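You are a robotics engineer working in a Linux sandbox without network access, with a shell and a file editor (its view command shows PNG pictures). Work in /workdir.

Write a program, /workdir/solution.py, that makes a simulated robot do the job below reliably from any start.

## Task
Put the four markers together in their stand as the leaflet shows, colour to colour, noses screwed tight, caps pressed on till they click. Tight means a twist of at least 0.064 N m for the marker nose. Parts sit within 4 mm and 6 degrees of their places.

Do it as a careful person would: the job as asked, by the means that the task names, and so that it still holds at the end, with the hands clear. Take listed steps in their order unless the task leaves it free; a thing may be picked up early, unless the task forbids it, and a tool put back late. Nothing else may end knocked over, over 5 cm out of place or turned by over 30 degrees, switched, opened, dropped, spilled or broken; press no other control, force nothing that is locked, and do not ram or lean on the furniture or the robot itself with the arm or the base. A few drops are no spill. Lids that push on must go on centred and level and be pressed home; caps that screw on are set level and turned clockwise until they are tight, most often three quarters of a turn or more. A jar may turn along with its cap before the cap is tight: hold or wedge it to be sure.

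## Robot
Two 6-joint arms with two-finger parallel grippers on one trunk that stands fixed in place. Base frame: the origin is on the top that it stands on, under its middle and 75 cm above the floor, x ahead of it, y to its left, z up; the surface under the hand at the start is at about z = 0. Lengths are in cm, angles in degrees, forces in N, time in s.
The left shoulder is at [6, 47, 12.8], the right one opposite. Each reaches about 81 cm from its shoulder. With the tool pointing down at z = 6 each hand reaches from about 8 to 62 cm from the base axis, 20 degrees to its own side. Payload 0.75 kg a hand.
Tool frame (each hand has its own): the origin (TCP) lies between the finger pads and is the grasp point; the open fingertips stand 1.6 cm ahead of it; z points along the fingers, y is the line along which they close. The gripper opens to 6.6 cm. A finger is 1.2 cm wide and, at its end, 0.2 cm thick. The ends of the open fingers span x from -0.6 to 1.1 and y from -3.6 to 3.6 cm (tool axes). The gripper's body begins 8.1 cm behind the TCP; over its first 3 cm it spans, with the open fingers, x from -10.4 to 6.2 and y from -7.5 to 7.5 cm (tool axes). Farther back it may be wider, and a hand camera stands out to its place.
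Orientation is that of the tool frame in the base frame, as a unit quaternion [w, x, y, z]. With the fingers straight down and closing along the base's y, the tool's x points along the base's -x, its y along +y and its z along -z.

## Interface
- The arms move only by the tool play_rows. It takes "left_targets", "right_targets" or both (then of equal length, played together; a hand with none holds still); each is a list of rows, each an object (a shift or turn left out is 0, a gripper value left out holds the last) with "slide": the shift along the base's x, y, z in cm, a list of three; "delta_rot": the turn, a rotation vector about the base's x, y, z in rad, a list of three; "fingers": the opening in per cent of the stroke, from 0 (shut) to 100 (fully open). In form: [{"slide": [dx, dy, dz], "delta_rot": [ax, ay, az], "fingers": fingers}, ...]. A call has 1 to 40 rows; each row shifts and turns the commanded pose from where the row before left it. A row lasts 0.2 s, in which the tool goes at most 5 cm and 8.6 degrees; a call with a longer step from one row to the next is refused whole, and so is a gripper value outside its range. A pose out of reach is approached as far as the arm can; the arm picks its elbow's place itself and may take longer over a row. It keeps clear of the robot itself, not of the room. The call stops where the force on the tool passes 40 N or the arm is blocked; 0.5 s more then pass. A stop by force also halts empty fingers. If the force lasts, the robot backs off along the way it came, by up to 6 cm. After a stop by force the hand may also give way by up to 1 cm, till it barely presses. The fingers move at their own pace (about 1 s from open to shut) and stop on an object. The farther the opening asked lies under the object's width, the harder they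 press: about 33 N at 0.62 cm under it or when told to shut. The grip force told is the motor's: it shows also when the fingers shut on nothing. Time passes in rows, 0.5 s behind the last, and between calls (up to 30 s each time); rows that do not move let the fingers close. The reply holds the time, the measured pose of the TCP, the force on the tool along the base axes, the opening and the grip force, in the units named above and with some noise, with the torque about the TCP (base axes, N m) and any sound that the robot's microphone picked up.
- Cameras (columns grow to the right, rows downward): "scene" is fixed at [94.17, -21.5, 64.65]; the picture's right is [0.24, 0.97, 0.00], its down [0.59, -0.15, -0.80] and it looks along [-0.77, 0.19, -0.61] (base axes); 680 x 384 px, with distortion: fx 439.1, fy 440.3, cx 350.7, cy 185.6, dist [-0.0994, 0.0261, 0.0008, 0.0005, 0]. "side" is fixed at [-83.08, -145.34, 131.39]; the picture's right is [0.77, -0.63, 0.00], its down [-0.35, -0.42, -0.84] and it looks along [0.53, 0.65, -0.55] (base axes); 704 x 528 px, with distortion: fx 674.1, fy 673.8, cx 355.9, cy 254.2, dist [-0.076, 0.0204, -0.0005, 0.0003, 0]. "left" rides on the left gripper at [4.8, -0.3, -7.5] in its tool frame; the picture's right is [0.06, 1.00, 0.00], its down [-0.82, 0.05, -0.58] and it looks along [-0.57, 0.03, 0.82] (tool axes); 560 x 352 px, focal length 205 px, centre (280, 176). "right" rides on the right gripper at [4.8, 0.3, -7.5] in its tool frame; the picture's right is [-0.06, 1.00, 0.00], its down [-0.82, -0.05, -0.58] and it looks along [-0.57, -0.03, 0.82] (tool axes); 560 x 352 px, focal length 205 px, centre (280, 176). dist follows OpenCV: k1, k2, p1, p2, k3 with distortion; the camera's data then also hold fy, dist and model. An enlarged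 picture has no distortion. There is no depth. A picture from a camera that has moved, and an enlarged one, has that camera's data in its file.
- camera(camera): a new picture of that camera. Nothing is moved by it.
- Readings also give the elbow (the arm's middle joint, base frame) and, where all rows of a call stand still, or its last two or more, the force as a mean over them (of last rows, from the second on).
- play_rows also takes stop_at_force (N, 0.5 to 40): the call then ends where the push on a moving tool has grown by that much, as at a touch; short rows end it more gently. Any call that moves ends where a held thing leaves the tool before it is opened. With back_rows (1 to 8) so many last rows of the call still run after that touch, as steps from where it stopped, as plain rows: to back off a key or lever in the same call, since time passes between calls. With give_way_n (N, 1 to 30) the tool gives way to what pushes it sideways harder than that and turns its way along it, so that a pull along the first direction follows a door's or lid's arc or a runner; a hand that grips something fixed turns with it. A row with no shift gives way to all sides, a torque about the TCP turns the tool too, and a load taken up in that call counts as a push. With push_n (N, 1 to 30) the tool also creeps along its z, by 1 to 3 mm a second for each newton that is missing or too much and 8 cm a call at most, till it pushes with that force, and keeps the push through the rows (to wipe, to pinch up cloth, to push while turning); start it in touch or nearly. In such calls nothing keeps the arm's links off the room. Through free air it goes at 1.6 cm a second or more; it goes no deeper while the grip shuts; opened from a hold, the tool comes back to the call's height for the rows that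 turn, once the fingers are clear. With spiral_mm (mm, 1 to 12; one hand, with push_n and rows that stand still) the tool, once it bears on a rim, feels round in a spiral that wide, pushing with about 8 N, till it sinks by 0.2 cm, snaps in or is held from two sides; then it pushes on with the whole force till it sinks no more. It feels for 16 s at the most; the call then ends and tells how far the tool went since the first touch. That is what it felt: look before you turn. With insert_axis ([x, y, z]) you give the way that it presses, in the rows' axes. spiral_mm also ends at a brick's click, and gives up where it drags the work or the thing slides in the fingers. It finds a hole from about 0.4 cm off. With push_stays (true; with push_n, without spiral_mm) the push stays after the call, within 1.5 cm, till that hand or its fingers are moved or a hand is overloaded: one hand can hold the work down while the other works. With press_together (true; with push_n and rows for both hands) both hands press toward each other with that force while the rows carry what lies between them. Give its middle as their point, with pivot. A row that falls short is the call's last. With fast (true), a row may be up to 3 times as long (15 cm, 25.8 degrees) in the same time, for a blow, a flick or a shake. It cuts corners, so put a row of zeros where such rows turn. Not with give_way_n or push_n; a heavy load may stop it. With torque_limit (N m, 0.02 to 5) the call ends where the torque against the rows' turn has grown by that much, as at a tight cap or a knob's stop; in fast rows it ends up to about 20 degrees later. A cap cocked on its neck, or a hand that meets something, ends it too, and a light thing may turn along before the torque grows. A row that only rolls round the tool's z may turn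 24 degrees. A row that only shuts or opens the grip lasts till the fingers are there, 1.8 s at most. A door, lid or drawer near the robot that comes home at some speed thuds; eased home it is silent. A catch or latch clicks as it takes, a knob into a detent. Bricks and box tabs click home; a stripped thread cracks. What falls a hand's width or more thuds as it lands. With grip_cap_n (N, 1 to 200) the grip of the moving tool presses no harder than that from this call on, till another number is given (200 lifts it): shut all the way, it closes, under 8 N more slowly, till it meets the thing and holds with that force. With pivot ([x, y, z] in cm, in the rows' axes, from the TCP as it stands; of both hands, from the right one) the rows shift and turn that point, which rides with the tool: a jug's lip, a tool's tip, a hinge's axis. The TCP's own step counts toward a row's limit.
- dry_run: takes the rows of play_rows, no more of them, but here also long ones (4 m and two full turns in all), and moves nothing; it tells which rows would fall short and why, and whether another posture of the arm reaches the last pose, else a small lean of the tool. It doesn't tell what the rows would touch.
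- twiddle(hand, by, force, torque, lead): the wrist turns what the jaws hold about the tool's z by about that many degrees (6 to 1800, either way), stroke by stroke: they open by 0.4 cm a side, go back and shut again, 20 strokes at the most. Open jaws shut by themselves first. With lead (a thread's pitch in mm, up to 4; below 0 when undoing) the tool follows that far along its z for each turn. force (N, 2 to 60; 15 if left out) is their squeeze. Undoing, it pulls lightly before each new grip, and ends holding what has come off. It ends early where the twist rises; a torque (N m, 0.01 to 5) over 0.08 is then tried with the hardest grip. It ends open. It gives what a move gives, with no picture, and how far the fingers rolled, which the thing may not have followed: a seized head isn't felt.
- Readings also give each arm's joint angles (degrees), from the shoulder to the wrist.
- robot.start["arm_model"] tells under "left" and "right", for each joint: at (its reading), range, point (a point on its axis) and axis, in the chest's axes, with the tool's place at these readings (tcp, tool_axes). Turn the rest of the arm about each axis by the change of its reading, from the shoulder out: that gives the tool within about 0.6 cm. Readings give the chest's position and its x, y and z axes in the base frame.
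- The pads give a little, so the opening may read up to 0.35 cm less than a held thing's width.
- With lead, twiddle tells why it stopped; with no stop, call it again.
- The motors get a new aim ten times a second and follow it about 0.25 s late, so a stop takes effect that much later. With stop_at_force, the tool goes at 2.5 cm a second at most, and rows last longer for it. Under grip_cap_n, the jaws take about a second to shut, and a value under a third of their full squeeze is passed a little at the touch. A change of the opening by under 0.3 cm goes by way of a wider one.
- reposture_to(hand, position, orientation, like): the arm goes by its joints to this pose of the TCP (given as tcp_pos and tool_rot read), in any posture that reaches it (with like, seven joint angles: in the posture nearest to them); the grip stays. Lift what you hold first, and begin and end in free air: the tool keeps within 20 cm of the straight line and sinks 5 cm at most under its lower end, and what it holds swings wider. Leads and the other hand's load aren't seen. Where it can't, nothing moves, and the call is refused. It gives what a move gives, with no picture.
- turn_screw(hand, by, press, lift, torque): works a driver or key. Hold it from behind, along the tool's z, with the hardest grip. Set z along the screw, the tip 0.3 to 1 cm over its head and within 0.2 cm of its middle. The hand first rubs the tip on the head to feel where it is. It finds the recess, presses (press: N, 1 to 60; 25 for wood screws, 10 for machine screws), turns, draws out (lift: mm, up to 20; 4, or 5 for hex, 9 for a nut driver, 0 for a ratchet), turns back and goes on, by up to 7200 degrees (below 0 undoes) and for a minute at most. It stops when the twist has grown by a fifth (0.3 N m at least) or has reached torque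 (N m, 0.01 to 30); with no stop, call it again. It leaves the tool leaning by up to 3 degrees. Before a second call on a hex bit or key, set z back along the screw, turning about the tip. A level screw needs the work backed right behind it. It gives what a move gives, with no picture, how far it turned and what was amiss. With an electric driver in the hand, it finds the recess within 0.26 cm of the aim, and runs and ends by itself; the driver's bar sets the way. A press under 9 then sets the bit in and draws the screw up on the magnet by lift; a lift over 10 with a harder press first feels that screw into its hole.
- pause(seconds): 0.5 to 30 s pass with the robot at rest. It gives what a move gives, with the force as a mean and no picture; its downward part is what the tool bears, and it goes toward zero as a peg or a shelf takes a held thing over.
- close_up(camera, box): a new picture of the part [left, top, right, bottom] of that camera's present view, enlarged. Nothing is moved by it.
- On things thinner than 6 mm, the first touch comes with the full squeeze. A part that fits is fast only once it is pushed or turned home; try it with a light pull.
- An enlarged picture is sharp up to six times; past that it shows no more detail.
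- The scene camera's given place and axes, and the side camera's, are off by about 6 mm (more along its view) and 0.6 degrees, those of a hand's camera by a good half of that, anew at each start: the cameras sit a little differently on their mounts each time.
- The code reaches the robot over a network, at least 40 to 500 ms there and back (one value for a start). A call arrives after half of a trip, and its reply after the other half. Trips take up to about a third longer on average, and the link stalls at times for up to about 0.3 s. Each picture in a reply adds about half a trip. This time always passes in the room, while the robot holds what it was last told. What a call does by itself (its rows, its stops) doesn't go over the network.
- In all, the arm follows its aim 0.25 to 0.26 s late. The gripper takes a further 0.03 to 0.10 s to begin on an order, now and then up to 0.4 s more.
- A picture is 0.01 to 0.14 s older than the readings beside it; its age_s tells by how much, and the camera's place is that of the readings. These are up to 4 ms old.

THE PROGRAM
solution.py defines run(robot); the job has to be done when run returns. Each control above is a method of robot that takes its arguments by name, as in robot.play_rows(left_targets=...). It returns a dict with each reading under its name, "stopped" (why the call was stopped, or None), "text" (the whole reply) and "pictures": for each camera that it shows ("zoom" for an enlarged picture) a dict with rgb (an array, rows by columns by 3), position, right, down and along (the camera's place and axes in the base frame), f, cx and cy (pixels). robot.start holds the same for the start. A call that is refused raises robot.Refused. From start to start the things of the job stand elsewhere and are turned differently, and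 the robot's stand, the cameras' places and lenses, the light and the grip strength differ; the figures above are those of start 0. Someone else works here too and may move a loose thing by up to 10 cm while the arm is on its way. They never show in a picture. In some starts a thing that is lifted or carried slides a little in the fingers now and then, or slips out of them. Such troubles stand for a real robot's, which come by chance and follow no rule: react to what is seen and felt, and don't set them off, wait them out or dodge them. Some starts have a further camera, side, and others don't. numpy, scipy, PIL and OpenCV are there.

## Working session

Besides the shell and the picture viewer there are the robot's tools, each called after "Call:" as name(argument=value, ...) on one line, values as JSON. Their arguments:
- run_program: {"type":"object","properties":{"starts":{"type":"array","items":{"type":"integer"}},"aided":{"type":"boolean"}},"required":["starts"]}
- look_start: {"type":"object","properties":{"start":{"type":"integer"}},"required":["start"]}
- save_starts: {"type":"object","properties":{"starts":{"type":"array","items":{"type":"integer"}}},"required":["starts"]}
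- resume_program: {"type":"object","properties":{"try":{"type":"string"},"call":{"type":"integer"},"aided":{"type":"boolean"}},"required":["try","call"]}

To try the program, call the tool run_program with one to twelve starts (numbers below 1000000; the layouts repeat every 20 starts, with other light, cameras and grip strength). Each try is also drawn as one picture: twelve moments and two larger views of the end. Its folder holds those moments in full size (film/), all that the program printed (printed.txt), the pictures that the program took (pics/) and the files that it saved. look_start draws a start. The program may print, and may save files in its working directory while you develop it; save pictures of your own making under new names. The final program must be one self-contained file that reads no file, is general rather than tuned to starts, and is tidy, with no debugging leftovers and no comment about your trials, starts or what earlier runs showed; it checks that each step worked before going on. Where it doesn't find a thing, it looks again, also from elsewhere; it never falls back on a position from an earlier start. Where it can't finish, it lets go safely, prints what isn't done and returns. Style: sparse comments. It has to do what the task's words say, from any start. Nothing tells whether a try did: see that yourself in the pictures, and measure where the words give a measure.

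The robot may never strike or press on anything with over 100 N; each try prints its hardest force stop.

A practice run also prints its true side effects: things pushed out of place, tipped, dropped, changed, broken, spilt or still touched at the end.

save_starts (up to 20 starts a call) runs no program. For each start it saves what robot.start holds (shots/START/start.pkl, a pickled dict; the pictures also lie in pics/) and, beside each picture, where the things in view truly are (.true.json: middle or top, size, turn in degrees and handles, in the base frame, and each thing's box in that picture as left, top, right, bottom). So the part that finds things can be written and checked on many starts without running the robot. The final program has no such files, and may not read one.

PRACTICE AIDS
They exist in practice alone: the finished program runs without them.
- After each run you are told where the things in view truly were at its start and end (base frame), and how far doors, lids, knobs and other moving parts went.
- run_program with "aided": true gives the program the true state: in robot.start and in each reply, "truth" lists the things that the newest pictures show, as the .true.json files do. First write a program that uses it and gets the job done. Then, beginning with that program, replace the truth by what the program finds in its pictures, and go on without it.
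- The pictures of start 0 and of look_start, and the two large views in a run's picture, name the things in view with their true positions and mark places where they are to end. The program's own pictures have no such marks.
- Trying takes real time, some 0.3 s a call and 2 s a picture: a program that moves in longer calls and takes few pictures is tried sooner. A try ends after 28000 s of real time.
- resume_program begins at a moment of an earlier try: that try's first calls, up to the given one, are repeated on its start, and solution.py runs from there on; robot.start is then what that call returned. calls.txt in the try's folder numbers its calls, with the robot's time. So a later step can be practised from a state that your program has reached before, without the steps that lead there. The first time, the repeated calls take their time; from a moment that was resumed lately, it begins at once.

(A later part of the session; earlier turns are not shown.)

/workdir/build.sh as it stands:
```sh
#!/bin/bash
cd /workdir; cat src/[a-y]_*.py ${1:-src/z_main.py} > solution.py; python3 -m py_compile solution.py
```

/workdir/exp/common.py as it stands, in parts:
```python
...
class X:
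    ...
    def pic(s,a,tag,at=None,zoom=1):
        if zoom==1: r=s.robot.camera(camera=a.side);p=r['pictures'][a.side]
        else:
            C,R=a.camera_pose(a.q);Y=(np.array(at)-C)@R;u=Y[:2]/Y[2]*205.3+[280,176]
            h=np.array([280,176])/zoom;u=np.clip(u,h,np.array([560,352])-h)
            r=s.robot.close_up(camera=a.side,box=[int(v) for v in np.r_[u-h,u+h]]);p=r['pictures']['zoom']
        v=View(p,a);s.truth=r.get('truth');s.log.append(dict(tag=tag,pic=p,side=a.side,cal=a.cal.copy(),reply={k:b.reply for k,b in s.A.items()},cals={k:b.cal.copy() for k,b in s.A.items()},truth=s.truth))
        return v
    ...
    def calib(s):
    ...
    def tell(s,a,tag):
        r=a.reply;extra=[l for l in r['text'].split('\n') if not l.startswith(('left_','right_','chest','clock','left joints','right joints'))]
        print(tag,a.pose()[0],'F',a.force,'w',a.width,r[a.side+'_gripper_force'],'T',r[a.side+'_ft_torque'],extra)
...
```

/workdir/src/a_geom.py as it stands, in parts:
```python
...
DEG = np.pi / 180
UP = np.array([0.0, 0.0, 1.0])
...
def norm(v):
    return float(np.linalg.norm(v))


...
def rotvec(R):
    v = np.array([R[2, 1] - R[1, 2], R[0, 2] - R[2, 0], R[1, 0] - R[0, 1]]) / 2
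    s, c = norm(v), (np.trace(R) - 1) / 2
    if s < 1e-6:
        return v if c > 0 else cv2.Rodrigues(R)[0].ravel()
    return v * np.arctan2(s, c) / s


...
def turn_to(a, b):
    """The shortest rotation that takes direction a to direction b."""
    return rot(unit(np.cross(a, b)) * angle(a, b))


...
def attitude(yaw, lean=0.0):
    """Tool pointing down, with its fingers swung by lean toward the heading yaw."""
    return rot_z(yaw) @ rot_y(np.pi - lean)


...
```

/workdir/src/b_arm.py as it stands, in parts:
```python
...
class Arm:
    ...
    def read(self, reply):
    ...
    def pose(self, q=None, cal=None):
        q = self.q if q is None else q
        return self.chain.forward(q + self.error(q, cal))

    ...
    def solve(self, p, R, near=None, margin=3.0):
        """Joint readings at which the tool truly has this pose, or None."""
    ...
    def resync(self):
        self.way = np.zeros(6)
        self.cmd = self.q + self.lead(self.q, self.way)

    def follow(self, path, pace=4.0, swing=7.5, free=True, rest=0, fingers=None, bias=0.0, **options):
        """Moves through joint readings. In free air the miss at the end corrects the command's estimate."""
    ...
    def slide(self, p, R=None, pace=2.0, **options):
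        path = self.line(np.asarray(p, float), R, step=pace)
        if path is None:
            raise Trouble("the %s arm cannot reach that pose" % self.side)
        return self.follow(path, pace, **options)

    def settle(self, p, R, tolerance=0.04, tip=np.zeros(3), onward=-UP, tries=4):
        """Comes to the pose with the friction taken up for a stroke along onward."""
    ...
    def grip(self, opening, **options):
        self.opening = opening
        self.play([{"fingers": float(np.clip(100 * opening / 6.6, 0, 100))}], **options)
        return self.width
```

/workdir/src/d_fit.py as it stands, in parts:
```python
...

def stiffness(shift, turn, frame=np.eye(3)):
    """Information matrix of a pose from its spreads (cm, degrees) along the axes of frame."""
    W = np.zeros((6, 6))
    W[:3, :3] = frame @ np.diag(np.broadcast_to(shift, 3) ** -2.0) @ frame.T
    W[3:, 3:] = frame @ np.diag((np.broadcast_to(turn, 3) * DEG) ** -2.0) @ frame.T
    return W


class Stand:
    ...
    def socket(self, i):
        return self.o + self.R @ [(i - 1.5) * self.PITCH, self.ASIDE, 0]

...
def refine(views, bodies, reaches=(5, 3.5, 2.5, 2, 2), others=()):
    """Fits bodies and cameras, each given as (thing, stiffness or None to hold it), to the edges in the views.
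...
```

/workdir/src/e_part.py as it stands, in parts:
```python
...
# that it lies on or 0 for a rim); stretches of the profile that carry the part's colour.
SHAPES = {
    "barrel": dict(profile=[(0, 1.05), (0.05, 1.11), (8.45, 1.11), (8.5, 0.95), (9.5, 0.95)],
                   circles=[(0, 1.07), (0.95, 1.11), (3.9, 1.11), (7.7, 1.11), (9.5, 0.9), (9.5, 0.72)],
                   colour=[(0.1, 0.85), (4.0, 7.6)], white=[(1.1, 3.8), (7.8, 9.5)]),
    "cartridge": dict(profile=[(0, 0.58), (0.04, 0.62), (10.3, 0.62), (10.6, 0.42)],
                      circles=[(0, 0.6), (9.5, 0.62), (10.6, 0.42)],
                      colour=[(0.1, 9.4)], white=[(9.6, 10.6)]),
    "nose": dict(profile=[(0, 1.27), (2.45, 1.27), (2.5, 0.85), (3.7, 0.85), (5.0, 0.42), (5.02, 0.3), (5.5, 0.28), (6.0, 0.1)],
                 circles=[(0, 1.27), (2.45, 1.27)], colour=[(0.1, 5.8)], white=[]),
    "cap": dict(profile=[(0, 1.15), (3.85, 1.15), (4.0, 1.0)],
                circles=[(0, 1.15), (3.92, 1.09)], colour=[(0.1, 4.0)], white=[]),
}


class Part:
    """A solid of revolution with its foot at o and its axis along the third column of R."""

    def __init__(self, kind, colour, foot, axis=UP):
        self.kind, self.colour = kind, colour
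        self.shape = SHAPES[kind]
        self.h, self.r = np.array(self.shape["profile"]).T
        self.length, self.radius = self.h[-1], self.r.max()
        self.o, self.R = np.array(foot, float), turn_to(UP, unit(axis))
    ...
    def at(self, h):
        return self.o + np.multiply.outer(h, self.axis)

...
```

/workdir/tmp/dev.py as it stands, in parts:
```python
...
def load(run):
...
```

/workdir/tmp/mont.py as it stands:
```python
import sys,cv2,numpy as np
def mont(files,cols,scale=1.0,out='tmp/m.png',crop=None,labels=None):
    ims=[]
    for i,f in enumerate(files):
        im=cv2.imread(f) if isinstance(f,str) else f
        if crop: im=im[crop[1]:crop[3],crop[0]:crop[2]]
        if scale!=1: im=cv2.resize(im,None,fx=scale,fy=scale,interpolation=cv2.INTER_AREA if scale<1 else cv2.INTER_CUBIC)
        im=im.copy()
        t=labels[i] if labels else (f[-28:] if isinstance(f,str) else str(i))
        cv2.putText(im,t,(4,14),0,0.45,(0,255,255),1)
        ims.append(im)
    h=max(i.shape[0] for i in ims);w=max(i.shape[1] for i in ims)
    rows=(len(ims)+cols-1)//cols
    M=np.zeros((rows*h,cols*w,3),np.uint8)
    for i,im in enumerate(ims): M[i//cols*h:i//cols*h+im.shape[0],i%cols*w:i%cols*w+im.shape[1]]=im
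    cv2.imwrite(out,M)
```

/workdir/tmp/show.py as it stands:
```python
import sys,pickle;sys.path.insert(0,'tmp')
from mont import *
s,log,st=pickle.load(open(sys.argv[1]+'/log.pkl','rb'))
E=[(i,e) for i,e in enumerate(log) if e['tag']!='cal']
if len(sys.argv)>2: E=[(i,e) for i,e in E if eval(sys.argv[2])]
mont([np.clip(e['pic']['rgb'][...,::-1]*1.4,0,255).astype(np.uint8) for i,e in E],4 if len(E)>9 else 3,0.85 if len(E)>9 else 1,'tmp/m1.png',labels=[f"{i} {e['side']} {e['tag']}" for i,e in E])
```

View /workdir/tmp/m1.png

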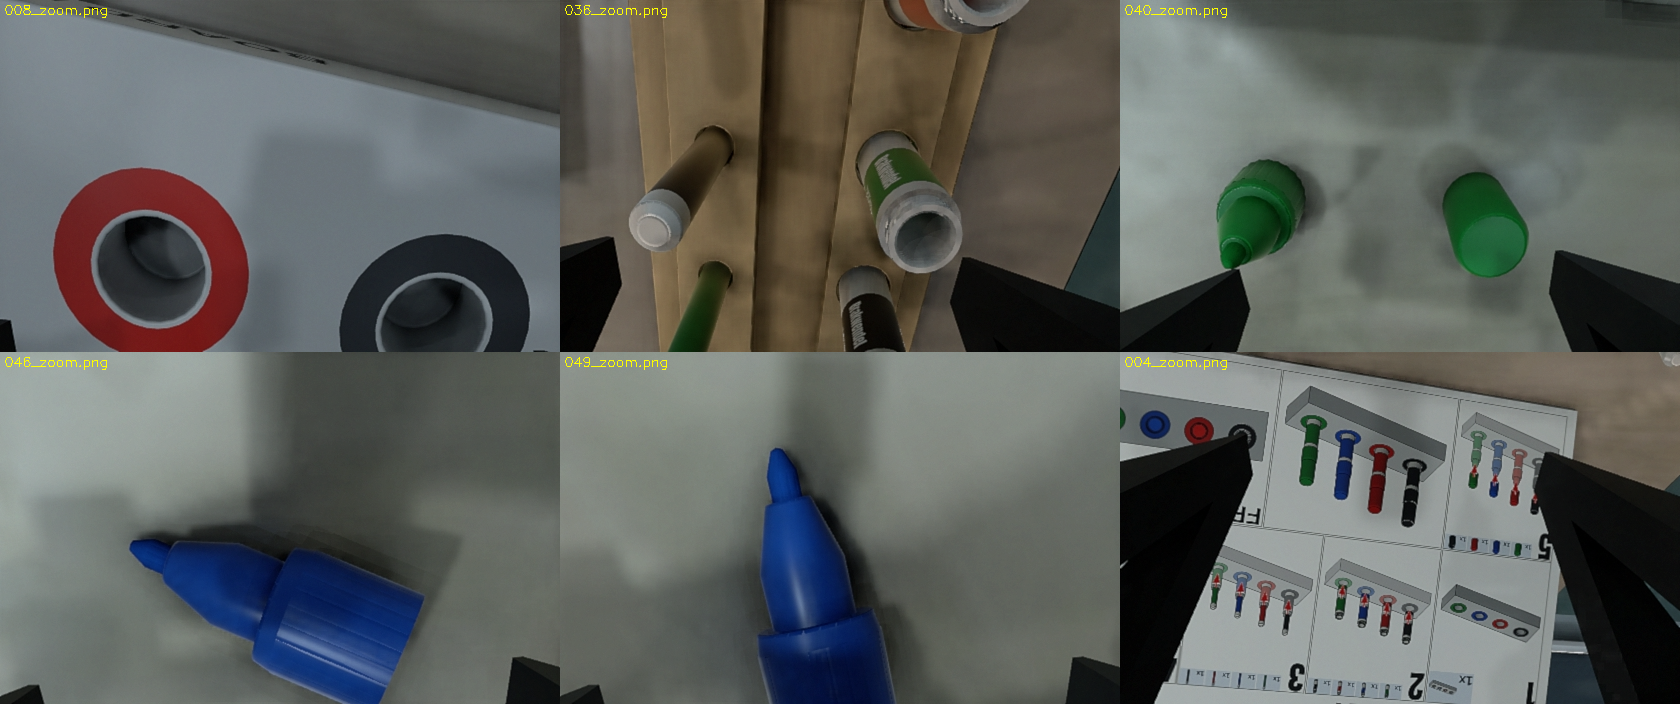

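View /workdir/tmp/m2.png

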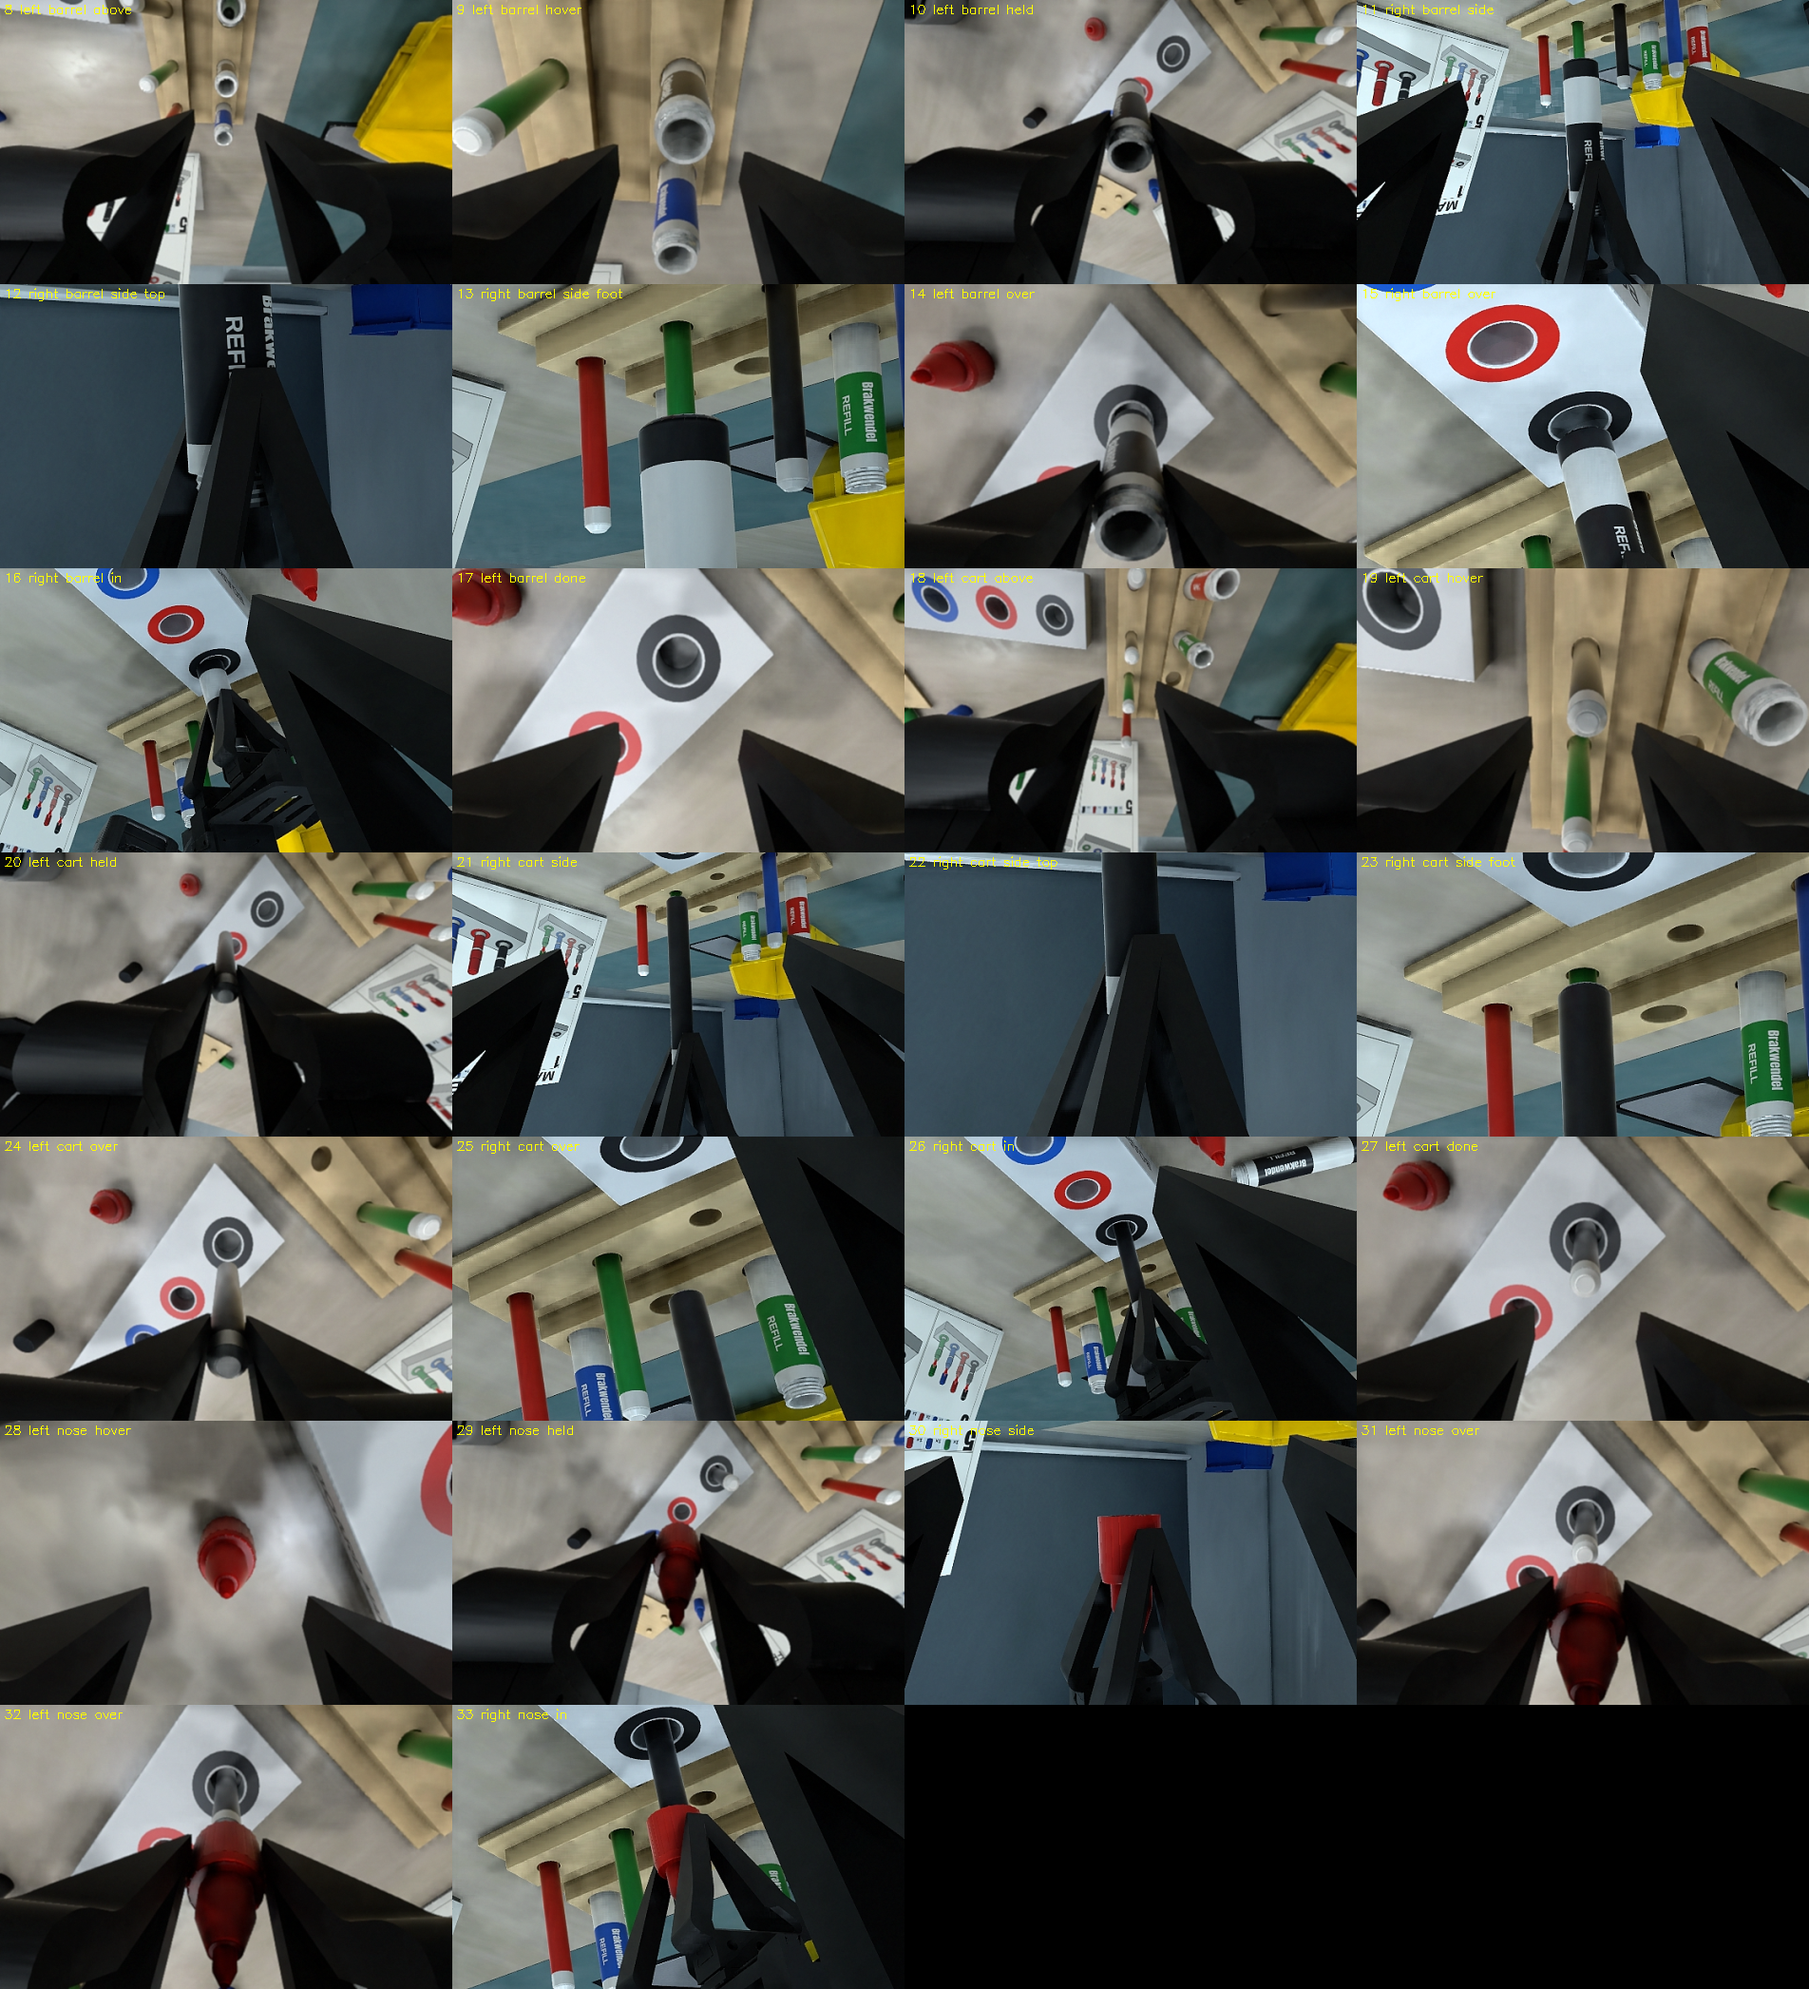

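```bash
cd /workdir; python3 - <<'E'
import re
s=open('src/e_part.py').read()
a=s.index('SHAPES = {');b=s.index('class Part')
s=s[:a]+'''SHAPES = {
    "barrel": dict(profile=[(0, 1.03), (0.08, 1.11), (8.45, 1.11), (8.5, 0.93), (9.5, 0.93)],
                   circles=[(0.04, 1.08), (1.13, 1.11), (3.9, 1.11), (7.8, 1.11), (9.5, 0.9), (9.5, 0.72)],
                   colour=[(0.1, 1.0), (4.0, 7.7)], white=[(1.25, 3.8), (7.9, 9.5)]),
    "cartridge": dict(profile=[(0, 0.58), (0.04, 0.62), (10.3, 0.62), (10.6, 0.42)],
                      circles=[(0.02, 0.61), (9.4, 0.62), (10.6, 0.42)],
                      colour=[(0.1, 9.3)], white=[(9.5, 10.6)]),
    "nose": dict(profile=[(0, 1.27), (2.45, 1.27), (2.65, 1.1), (2.66, 0.85), (3.7, 0.85), (5.1, 0.45), (5.12, 0.3), (5.5, 0.28), (6.0, 0.12)],
                 circles=[(0, 1.27), (2.5, 1.24)], colour=[(0.1, 5.8)], white=[]),
    "cap": dict(profile=[(0, 1.15), (3.85, 1.15), (4.0, 1.0)],
                circles=[(0, 1.15), (3.92, 1.09)], colour=[(0.1, 4.0)], white=[]),
}


'''+s[b:]
open('src/e_part.py','w').write(s)
s=open('src/d_fit.py').read()
s=s.replace('''def stiffness(shift, turn, frame=np.eye(3)):
    """Information matrix of a pose from its spreads (cm, degrees) along the axes of frame."""
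''','''def stiffness(shift, turn, frame=np.eye(3), lever=np.zeros(3)):
    """Information matrix of a pose from its spreads (cm, degrees) along the axes of frame, at lever from its origin."""
''').replace('''@ frame.T
    return W
''','''@ frame.T
    M = np.eye(6)
    M[:3, 3:] = np.cross(np.eye(3), lever).T
    return M.T @ W @ M
''')
open('src/d_fit.py','w').write(s)
E
cat > exp/e2.py <<'E'
import copy
def hold(a,part):
    p,R=a.pose();a.load=part;a.rel=((part.o-p)@R,R.T@part.R)
def carry(a):
    p,R=a.pose();a.load.o=p+R@a.rel[0];a.load.R=R@a.rel[1]
def pick(x,a,part,h,R,op):
    p=part.at(h);top=part.length-h+3.5
    a.follow([a.solve(p+UP*(top+6),R)],fingers=op)
    a.settle(p+UP*top,R)
    v=x.pic(a,'pick '+part.kind,part.at(part.length*.7),2.5)
    part.sunk=[(-1,2.2)] if part.length>7 else []
    o=part.o.copy();r=refine([(v,None)],[(part,stiffness([.3,.3,.02],.3))],(10,7,5,3,2,2))[:2];part.sunk=[]
    print('pick',part.kind,part.o-o,r)
    p=part.at(h);a.settle(p+UP*(top-1.5),R);a.slide(p+UP*.1,R,pace=1)
    w=a.grip(0);hold(a,part);x.tell(a,'grip')
    a.slide(a.pose()[0]+UP*(12 if part.length>7 else 16),pace=2);carry(a)
def goal(a,foot,axis,yaw):
    R=attitude(yaw*DEG,a.lean*DEG);R=turn_to(R@a.rel[1][:,2],axis)@R
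    return foot-R@a.rel[0],R
def align(x,a,b,foot,target,yaw,gap=1.2):
    part=a.load
    p,R=goal(a,foot+UP*(gap+3),UP,yaw);a.follow([a.solve(p+UP*max(0,13-foot[2]-gap-3),R)]);a.slide(p,R)
    for k in range(2):
        p,R=goal(a,foot+UP*gap,UP,yaw);a.settle(p,R,tip=a.rel[0]);carry(a);p,R=a.pose()
        v=x.pic(a,'own '+part.kind,part.at(1.5),1.8);w=x.pic(b,'obs '+part.kind,foot+UP*(1 if target is None else -1),3)
        x.log[-1]['bodies']=x.log[-2]['bodies']=[(q.kind,q.o.copy(),q.R.copy()) for q in (part,target) if q]
        oth=[q for q in (part,target) if q]
        C0,R0=v.C.copy(),v.R.copy()
        for u in (v,w): print('  stand',refine([(u,stiffness(.3,.5))],[(x.st,None)],(14,10,7,5,3,2),oth)[:2],end='')
        D=v.R@R0.T;part.o=v.C+D@(part.o-C0);part.R=D@part.R;v.tool=(v.C+D@(p-C0),D@R)
        h=(v.tool[0]-part.o)@part.axis
        part.sunk=[(h-1.7,20)] if part.length>7 else []
        B=[(part,stiffness([.2,.07,.2],[.7,2,2],R,part.axis*h)),(x.st,None)]
        if target: B.append((target,stiffness(.05,1)))
        r=refine([(v,stiffness(.1,.3)),(w,stiffness(.1,.3))],B,(10,7,5,3,2,2))[:2];part.sunk=[]
        D=v.R@R0.T;pt,Rt=v.C+D@(p-C0),D@R
        a.rel=((part.o-pt)@Rt,Rt.T@part.R)
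        t=foot if target is None else target.at(foot[2]-target.o[2])
        print('\n  align',r,'rel',a.rel[0],a.rel[1][:,2]/DEG,'toolerr',pt-p,rotvec(D)/DEG,'miss',part.o-t,part.axis/DEG,target and target.axis/DEG)
        x.log[-1]['fit']=x.log[-2]['fit']=([(q.kind,q.o.copy(),q.R.copy()) for q in oth],(v.C,v.R),(w.C,w.R))
        miss=part.o-t;carry(a);foot=a.load.o-miss
        if norm(miss[:2])<.05: break
    p,R=goal(a,foot+UP*.4,UP,yaw);print('settle',a.settle(p,R,tip=a.rel[0]))
    return foot
def down(x,a,foot,yaw,depths):
    for d in depths:
        p,R=goal(a,foot-UP*d,UP,yaw);a.slide(p,R,pace=.5,free=False);carry(a);x.tell(a,'in %.1f %s'%(d,a.load.o-foot))
        if a.force[2]>11: break
def out(x,a,op=4):
    a.grip(op);a.resync();a.slide(a.pose()[0]+UP*6);a.load=None
def allof(x,xy):
    print([(t['name'],t['centre'],t['yaw'],t['tilt']) for t in x.truth if norm(np.array(t['centre'][:2])-xy[:2])<2 or 'stand' in t['name']])
def go(x):
    x.calib();L,R,st=x.L,x.R,x.st;L.lean=R.lean=0
    hole=st.socket(1);print('hole',hole);S=x.shift;yaw=-30
    x.go(R,hole+[-12,-13,12],47,30)
    b=Part('barrel','red',np.array([25.3,29,.8])+S);pick(x,L,b,8,attitude(0),3.6)
    f=align(x,L,R,hole,None,yaw);down(x,L,f,yaw,[.3,1,2,2.6,3,3.4,3.8,4.2,4.6,5,5.5,6])
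    x.pic(R,'in',hole+UP*3,2);allof(x,hole)
    out(x,L);x.pic(R,'left',hole+UP*3,2);allof(x,hole)
    b.o,b.R=hole-UP*3,np.eye(3);b.sunk=[(-1,3.1)]
    L.slide(L.pose()[0]+UP*6)
    c=Part('cartridge','red',np.array([42.7,22,.8])+S);pick(x,L,c,10.2,attitude(0),3)
    f=align(x,L,R,b.at(9.5),b,yaw);down(x,L,f,yaw,[.3,1,3,5,7,7.5,7.9,8.3,8.7])
    x.pic(R,'in',hole+UP*7,4);allof(x,hole)
    out(x,L,3);x.pic(R,'left',hole+UP*7,5);allof(x,hole)
    L.slide(L.pose()[0]+UP*6)
    n=Part('nose','red',np.array([19.5,8.6,0])+S);pick(x,L,n,2.1,attitude(-90*DEG),4.5)
    f=align(x,L,R,b.at(9.5),b,yaw,2.5)
    down(x,L,f,yaw,[0,.3,.6,.9,1.2,1.5,1.8,2.1,2.4])
    x.pic(R,'in',hole+UP*7,4);allof(x,hole)
    for k in range(5):
        r=x.robot.twiddle(hand='left',by=240,force=15,lead=2.0);L.read(r);x.tell(L,'tw');x.pic(R,'tw',hole+UP*7,4);allof(x,hole)
E
cat exp/common.py exp/e2.py > tmp/main.py; ./build.sh tmp/main.py
```

```text
(no output)
```

Call:
run_program(starts=[0], aided=true)

```text
start 0: the program crashed; ended at 0 s after 0 calls; force stops 0; side effects: none; picture: runs/007_start0/film.png
truly, at the start (base frame, cm): marker stand middle [27.9, 2.9, 1.9], turned -94.0 degrees; marker barrel middle [36.9, 29.0, 5.6], turned -90.0 degrees; ink cartridge middle [31.1, 22.0, 6.1], turned -90.0 degrees; marker barrel middle [25.3, 29.0, 5.6], turned -90.0 degrees; ink cartridge middle [42.7, 22.0, 6.1], turned -90.0 degrees; marker barrel middle [42.7, 29.0, 5.6], turned -90.0 degrees; ink cartridge middle [25.3, 22.0, 6.1], turned -90.0 degrees; marker barrel middle [31.1, 29.0, 5.6], turned -90.0 degrees; ink cartridge middle [36.9, 22.0, 6.1], turned -90.0 degrees; marker nose middle [20.1, -22.7, 3.0], turned -129.0 degrees; nib cap middle [18.1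, -8.6, 2.0], turned -71.0 degrees; marker nose middle [19.5, 8.6, 3.0], turned 70.0 degrees; nib cap middle [41.3, -35.6, 2.0], turned -1.0 degrees; marker nose middle [46.6, -9.1, 3.0], turned -130.0 degrees; nib cap middle [14.2, -26.1, 2.0], turned -147.0 degrees; marker nose middle [29.4, -20.0, 3.8], turned -81.0 degrees
truly, at the end (base frame, cm): marker stand middle [27.9, 2.9, 1.9], turned -94.0 degrees; marker barrel middle [36.9, 29.0, 5.6], turned -90.0 degrees; ink cartridge middle [31.1, 22.0, 6.1], turned -90.0 degrees; marker barrel middle [25.3, 29.0, 5.6], turned -90.0 degrees; ink cartridge middle [42.7, 22.0, 6.1], turned -90.0 degrees; marker barrel middle [42.7, 29.0, 5.6], turned -90.0 degrees; ink cartridge middle [25.3, 22.0, 6.1], turned -90.0 degrees; marker barrel middle [31.1, 29.0, 5.6], turned -90.0 degrees; ink cartridge middle [36.9, 22.0, 6.1], turned -90.0 degrees; marker nose middle [20.1, -22.7, 3.0], turned -129.0 degrees; nib cap middle [18.1, -8.6, 2.0], turned -71.0 degrees; marker nose middle [19.5, 8.6, 3.0], turned 70.0 degrees; nib cap middle [41.3, -35.6, 2.0], turned -1.0 degrees; marker nose middle [46.6, -9.1, 3.0], turned -130.0 degrees; nib cap middle [14.2, -26.1, 2.0], turned -147.0 degrees; marker nose middle [29.4, -20.0, 3.8], turned -81.0 degrees
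Traceback (most recent call last):
KeyError: 'run'
```

```bash
cd /workdir; tail -3 exp/common.py | cut -c1-100; head -5 exp/e1.py; head -4 exp/e1.py >> exp/common.py; sed -i 1,4d exp/e1.py; cat exp/common.py exp/e2.py > tmp/main.py; ./build.sh tmp/main.py; grep -n "^def run" -A4 solution.py
```

```text
        r=a.reply;extra=[l for l in r['text'].split('\n') if not l.startswith(('left_','right_','che
        print(tag,a.pose()[0],'F',a.force,'w',a.width,r[a.side+'_gripper_force'],'T',r[a.side+'_ft_t
    def save(s): pickle.dump((s.robot.start,s.log,getattr(s,'st',None) and (s.st.o,s.st.R)),open('lo
def run(robot):
    x=X(robot)
    try: go(x)
    finally: x.save()
def go(x):
709:def run(robot):
710-    x=X(robot)
711-    try: go(x)
712-    finally: x.save()
713-import copy
```

Call:
run_program(starts=[0], aided=true)

```text
start 0: the program ran to its end; ended at 220 s after 131 calls; force stops 0; side effects: none; picture: runs/008_start0/film.png
truly, at the start (base frame, cm): marker stand middle [27.9, 2.9, 1.9], turned -94.0 degrees; marker barrel middle [36.9, 29.0, 5.6], turned -90.0 degrees; ink cartridge middle [31.1, 22.0, 6.1], turned -90.0 degrees; marker barrel middle [25.3, 29.0, 5.6], turned -90.0 degrees; ink cartridge middle [42.7, 22.0, 6.1], turned -90.0 degrees; marker barrel middle [42.7, 29.0, 5.6], turned -90.0 degrees; ink cartridge middle [25.3, 22.0, 6.1], turned -90.0 degrees; marker barrel middle [31.1, 29.0, 5.6], turned -90.0 degrees; ink cartridge middle [36.9, 22.0, 6.1], turned -90.0 degrees; marker nose middle [20.1, -22.7, 3.0], turned -129.0 degrees; nib cap middle [18.1, -8.6, 2.0], turned -71.0 degrees; marker nose middle [19.5, 8.6, 3.0], turned 70.0 degrees; nib cap middle [41.3, -35.6, 2.0], turned -1.0 degrees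; marker nose middle [46.6, -9.1, 3.0], turned -130.0 degrees; nib cap middle [14.2, -26.1, 2.0], turned -147.0 degrees; marker nose middle [29.4, -20.0, 3.8], turned -81.0 degrees
truly, at the end (base frame, cm): marker stand middle [27.9, 2.9, 1.9], turned -94.0 degrees; marker barrel middle [36.9, 29.0, 5.6], turned -90.0 degrees; ink cartridge middle [31.1, 22.0, 6.1], turned -90.0 degrees; marker barrel middle [29.1, 2.1, 4.8], turned -170.0 degrees; ink cartridge middle [-7.4, -1.5, 0.7], turned 13.0 degrees; marker barrel middle [42.7, 29.0, 5.6], turned -90.0 degrees; ink cartridge middle [25.3, 22.0, 6.1], turned -90.0 degrees; marker barrel middle [31.1, 29.0, 5.6], turned -90.0 degrees; ink cartridge middle [36.9, 22.0, 6.1], turned -90.0 degrees; marker nose middle [20.1, -22.7, 3.0], turned -129.0 degrees; nib cap middle [18.1, -8.6, 2.0], turned -71.0 degrees; marker nose middle [27.7, -7.5, 4.7], turned -73.0 degrees; nib cap middle [41.3, -35.6, 2.0], turned -1.0 degrees; marker nose middle [46.6, -9.1, 3.0], turned -130.0 degrees; nib cap middle [14.2, -26.1, 2.0], turned -147.0 degrees; marker nose middle [29.4, -20.0, 3.8], turned -81.0 degrees
arker stand', [27.9, 2.9, 1.9], -94.0, 0), ('marker barrel', [29.3, 5.1, 7.4], -149.0, 17), ('ink cartridge', [28.2, 6.2, 9.0], -128.0, 13)]
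[('marker stand', [27.9, 2.9, 1.9], -94.0, 0), ('marker barrel', [29.3, 5.1, 7.4], -149.0, 17), ('ink cartridge', [28.2, 6.2, 9.0], -127.0, 13)]
pick nose [-0.04 -0.02 -0.  ] ([np.float64(0.65)], [140])
grip [19.15  8.7   2.13] F [0.  0.6 7.6] w 2.5 32.7 T [0.15, 0.15, 0.04] []
  stand ([np.float64(0.9781021897810219)], [137])  stand ([np.float64(0.898876404494382)], [178])
  align ([np.float64(0.48148148148148145), np.float64(0.9352750809061489), np.float64(0.33429394812680113)], [189, 309, 347]) rel [-0.13 -0.01  2.07] [  1.24  -0.19 -57.28] toolerr [-0.04 -0.02 -0.05] [-0.12 -0.3  -0.  ] miss [-0.01 -0.21  2.43] [-1.26  0.65 57.28] [-3.51 -2.24 57.14]
  stand ([np.float64(0.9777777777777777)], [135])  stand ([np.float64(0.8926553672316384)], [177])
  align ([np.float64(0.425414364640884), np.float64(0.9294871794871795), np.float64(0.29022988505747127)], [181, 312, 348]) rel [-0.12  0.    2.1 ] [  1.06  -0.15 -57.29] toolerr [-0.07 -0.03 -0.02] [-0.08 -0.47  0.02] miss [ 0.13 -0.14  2.41] [-0.28 -0.   57.3 ] [-4.65 -2.36 57.06]
settle [ 0.32 -0.13  0.08]
in 0.0 [-0.69 -0.33 -0.44] [27.22  5.77 11.78] F [ 3.2 -5.9 26.7] w 2.1 33.4 T [0.16, -0.03, 0.01] []
[('marker stand', [27.9, 2.9, 1.9], -94.0, 0), ('marker barrel', [29.2, 5.1, 7.3], -148.0, 17), ('ink cartridge', [27.5, 6.0, 9.0], -132.0, 11), ('marker nose', [27.7, 5.4, 14.8], 114.0, 4)]
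tw [27.12  6.67 10.24] F [-0.7  0.5  0. ] w 6.59 0.0 T [0.06, 0.1, -0.02] ['fingers rolled: 240.0', 'strokes: 4']
[('marker stand', [27.9, 2.9, 1.9], -94.0, 0)]
tw [27.16  6.7  10.24] F [-1.4  2.3  0.1] w 0.0 19.2 T [-0.05, 0.03, -0.02] ['fingers rolled: 0.0', 'strokes: 0', 'stopped: the jaws are shut, and hold nothing']
[('marker stand', [27.9, 2.9, 1.9], -94.0, 0)]
tw [27.16  6.69 10.24] F [-0.7  2.4 -0.6] w 0.0 19.3 T [-0.04, 0.02, -0.02] ['fingers rolled: 0.0', 'strokes: 0', 'stopped: the jaws are shut, and hold nothing']
[('marker stand', [27.9, 2.9, 1.9], -94.0, 0)]
tw [27.14  6.68 10.23] F [-0.3  1.7  0.3] w 0.0 19.6 T [0.05, -0.03, 0.0] ['fingers rolled: 0.0', 'strokes: 0', 'stopped: the jaws are shut, and hold nothing']
[('marker stand', [27.9, 2.9, 1.9], -94.0, 0)]
tw [27.1   6.67 10.22] F [ 0.3 -0.5  0.4] w 0.0 19.0 T [0.07, -0.01, 0.0] ['fingers rolled: 0.0', 'strokes: 0', 'stopped: the jaws are shut, and hold nothing']
[('marker stand', [27.9, 2.9, 1.9], -94.0, 0)]
```

```bash
cd /workdir; head -48 runs/008_start0/printed.txt | sed 's/np.float64//g' | cut -c1-290; python3 tmp/show.py runs/008_start0 "i<28"
```

```text
cal [2.  1.7 2.4 1.5 1.2 1.2 1.9 1.3] [27.74  2.93  3.7 ] [27.9, 2.9, 1.9]
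hole [28.56  6.18  3.7 ]
pick barrel [-0.12  0.14  0.  ] ([(0.5326633165829145)], [199])
grip [24.92 29.18  8.8 ] F [-0.5  1.5  1.9] w 2.17 33.1 T [0.0, 0.0, -0.01] []
  stand ([(1.0)], [164])  stand ([(0.9907834101382489)], [217])
  align ([(0.6510791366906474), (0.9947089947089947)], [278, 378]) rel [-0.06 -0.13  7.92] [ -0.1    1.62 -57.27] toolerr [-0.03 -0.06 -0.02] [-0.01 -0.36  0.06] miss [-0.14 -0.16  1.26] [ 0.39  1.45 57.28] None
  stand ([(0.9936305732484076)], [157])  stand ([(0.9908256880733946)], [218])
  align ([(0.6101083032490975), (0.9946524064171123)], [277, 374]) rel [-0.03 -0.15  7.93] [  0.03   1.89 -57.26] toolerr [ 0.01 -0.08 -0.03] [ 0.03 -0.27  0.03] miss [ 0.03 -0.14  1.1 ] [-0.1   0.49 57.29] None
settle [-0.13  0.04 -0.03]
in 0.3 [0.04 0.11 0.02] [28.45  6.3  11.69] F [-0.5  0.4  6.1] w 2.17 33.0 T [0.22, 0.11, 0.05] []
in 1.0 [ 0.44 -0.32 -0.11] [28.77  6.02 11.57] F [ 1.9 -3.4 13.6] w 2.18 32.9 T [0.31, 0.01, 0.06] []
[('marker stand', [27.9, 2.9, 1.9], -94.0, 0), ('marker barrel', [29.0, 6.1, 8.4], -121.0, 4)]
[('marker stand', [27.9, 2.9, 1.9], -94.0, 0), ('marker barrel', [29.2, 5.0, 7.4], -149.0, 18)]
pick cartridge [-0.19  0.08  0.  ] ([(0.45864661654135336)], [133])
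grip [42.21 22.22 11.01] F [-0.6  0.7  1.8] w 1.22 32.7 T [-0.03, -0.11, -0.03] []
  stand ([(0.9764705882352941)], [255])  stand ([(0.9825581395348837)], [172])
  align ([(0.639344262295082), (0.9835680751173709), (0.2975206611570248)], [183, 426, 363]) rel [-0.25 -0.14 10.2 ] [  0.89   0.88 -57.28] toolerr [-0.08 -0.06  0.  ] [ 0.   -0.17 -0.09] miss [ 0.14 -0.04  1.28] [-0.07  1.46 57.28] [-0.78 -0.46 57.29]
  stand ([(0.9803921568627451)], [255])  stand ([(0.9827586206896551)], [174])
  align ([(0.7), (0.9813084112149533), (0.3649025069637883)], [180, 428, 359]) rel [-0.21 -0.1  10.21] [  0.59   0.32 -57.29] toolerr [-0.07 -0.03 -0.03] [-0.1  -0.08 -0.12] miss [0.15 0.16 1.06] [ 0.01 -0.56 57.29] [-2.18 -1.56 57.23]
settle [ 0.07  0.13 -0.11]
in 0.3 [ 0.06  0.05 -0.2 ] [28.25  6.15 20.23] F [ 3.7 -7.3  2.3] w 1.22 33.1 T [0.06, 0.09, 0.01] []
in 1.0 [-0.06  0.06 -1.22] [28.14  6.14 19.21] F [ 0.  -1.9  1.5] w 1.22 32.7 T [0.09, 0.05, -0.01] []
in 3.0 [-0.12  0.15 -3.21] [28.1   6.19 17.22] F [-0.5 -0.1  2.8] w 1.22 33.2 T [0.23, 0.16, -0.05] []
in 5.0 [-0.17  0.03 -4.94] [28.02  6.12 15.49] F [-0.4 -0.2  3.5] w 1.22 32.5 T [0.16, 0.14, 0.02] []
in 7.0 [ 0.14 -0.14 -6.55] [28.27  6.06 13.88] F [ 1.6 -1.6  8.6] w 1.21 32.8 T [0.14, 0.14, 0.02] []
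in 7.5 [ 0.56 -0.38 -6.64] [28.57  5.96 13.79] F [ 3.  -3.8 14.6] w 1.21 33.3 T [0.15, 0.08, -0.03] []
[('marker stand', [27.9, 2.9, 1.9], -94.0, 0), ('marker barrel', [29.3, 5.1, 7.4], -149.0, 17), ('ink cartridge', [28.2, 6.2, 9.0], -128.0, 13)]
[('marker stand', [27.9, 2.9, 1.9], -94.0, 0), ('marker barrel', [29.3, 5.1, 7.4], -149.0, 17), ('ink cartridge', [28.2, 6.2, 9.0], -127.0, 13)]
pick nose [-0.04 -0.02 -0.  ] ([(0.65)], [140])
grip [19.15  8.7   2.13] F [0.  0.6 7.6] w 2.5 32.7 T [0.15, 0.15, 0.04] []
  stand ([(0.9781021897810219)], [137])  stand ([(0.898876404494382)], [178])
  align ([(0.48148148148148145), (0.9352750809061489), (0.33429394812680113)], [189, 309, 347]) rel [-0.13 -0.01  2.07] [  1.24  -0.19 -57.28] toolerr [-0.04 -0.02 -0.05] [-0.12 -0.3  -0.  ] miss [-0.01 -0.21  2.43] [-1.26  0.65 57.28] [-3.51 -2.24 57.14]
  stand ([(0.9777777777777777)], [135])  stand ([(0.8926553672316384)], [177])
  align ([(0.425414364640884), (0.9294871794871795), (0.29022988505747127)], [181, 312, 348]) rel [-0.12  0.    2.1 ] [  1.06  -0.15 -57.29] toolerr [-0.07 -0.03 -0.02] [-0.08 -0.47  0.02] miss [ 0.13 -0.14  2.41] [-0.28 -0.   57.3 ] [-4.65 -2.36 57.06]
settle [ 0.32 -0.13  0.08]
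in 0.0 [-0.69 -0.33 -0.44] [27.22  5.77 11.78] F [ 3.2 -5.9 26.7] w 2.1 33.4 T [0.16, -0.03, 0.01] []
[('marker stand', [27.9, 2.9, 1.9], -94.0, 0), ('marker barrel', [29.2, 5.1, 7.3], -148.0, 17), ('ink cartridge', [27.5, 6.0, 9.0], -132.0, 11), ('marker nose', [27.7, 5.4, 14.8], 114.0, 4)]
tw [27.12  6.67 10.24] F [-0.7  0.5  0. ] w 6.59 0.0 T [0.06, 0.1, -0.02] ['fingers rolled: 240.0', 'strokes: 4']
[('marker stand', [27.9, 2.9, 1.9], -94.0, 0)]
tw [27.16  6.7  10.24] F [-1.4  2.3  0.1] w 0.0 19.2 T [-0.05, 0.03, -0.02] ['fingers rolled: 0.0', 'strokes: 0', 'stopped: the jaws are shut, and hold nothing']
[('marker stand', [27.9, 2.9, 1.9], -94.0, 0)]
tw [27.16  6.69 10.24] F [-0.7  2.4 -0.6] w 0.0 19.3 T [-0.04, 0.02, -0.02] ['fingers rolled: 0.0', 'strokes: 0', 'stopped: the jaws are shut, and hold nothing']
[('marker stand', [27.9, 2.9, 1.9], -94.0, 0)]
tw [27.14  6.68 10.23] F [-0.3  1.7  0.3] w 0.0 19.6 T [0.05, -0.03, 0.0] ['fingers rolled: 0.0', 'strokes: 0', 'stopped: the jaws are shut, and hold nothing']
[('marker stand', [27.9, 2.9, 1.9], -94.0, 0)]
tw [27.1   6.67 10.22] F [ 0.3 -0.5  0.4] w 0.0 19.0 T [0.07, -0.01, 0.0] ['fingers rolled: 0.0', 'strokes: 0', 'stopped: the jaws are shut, and hold nothing']
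[('marker stand', [27.9, 2.9, 1.9], -94.0, 0)]
```

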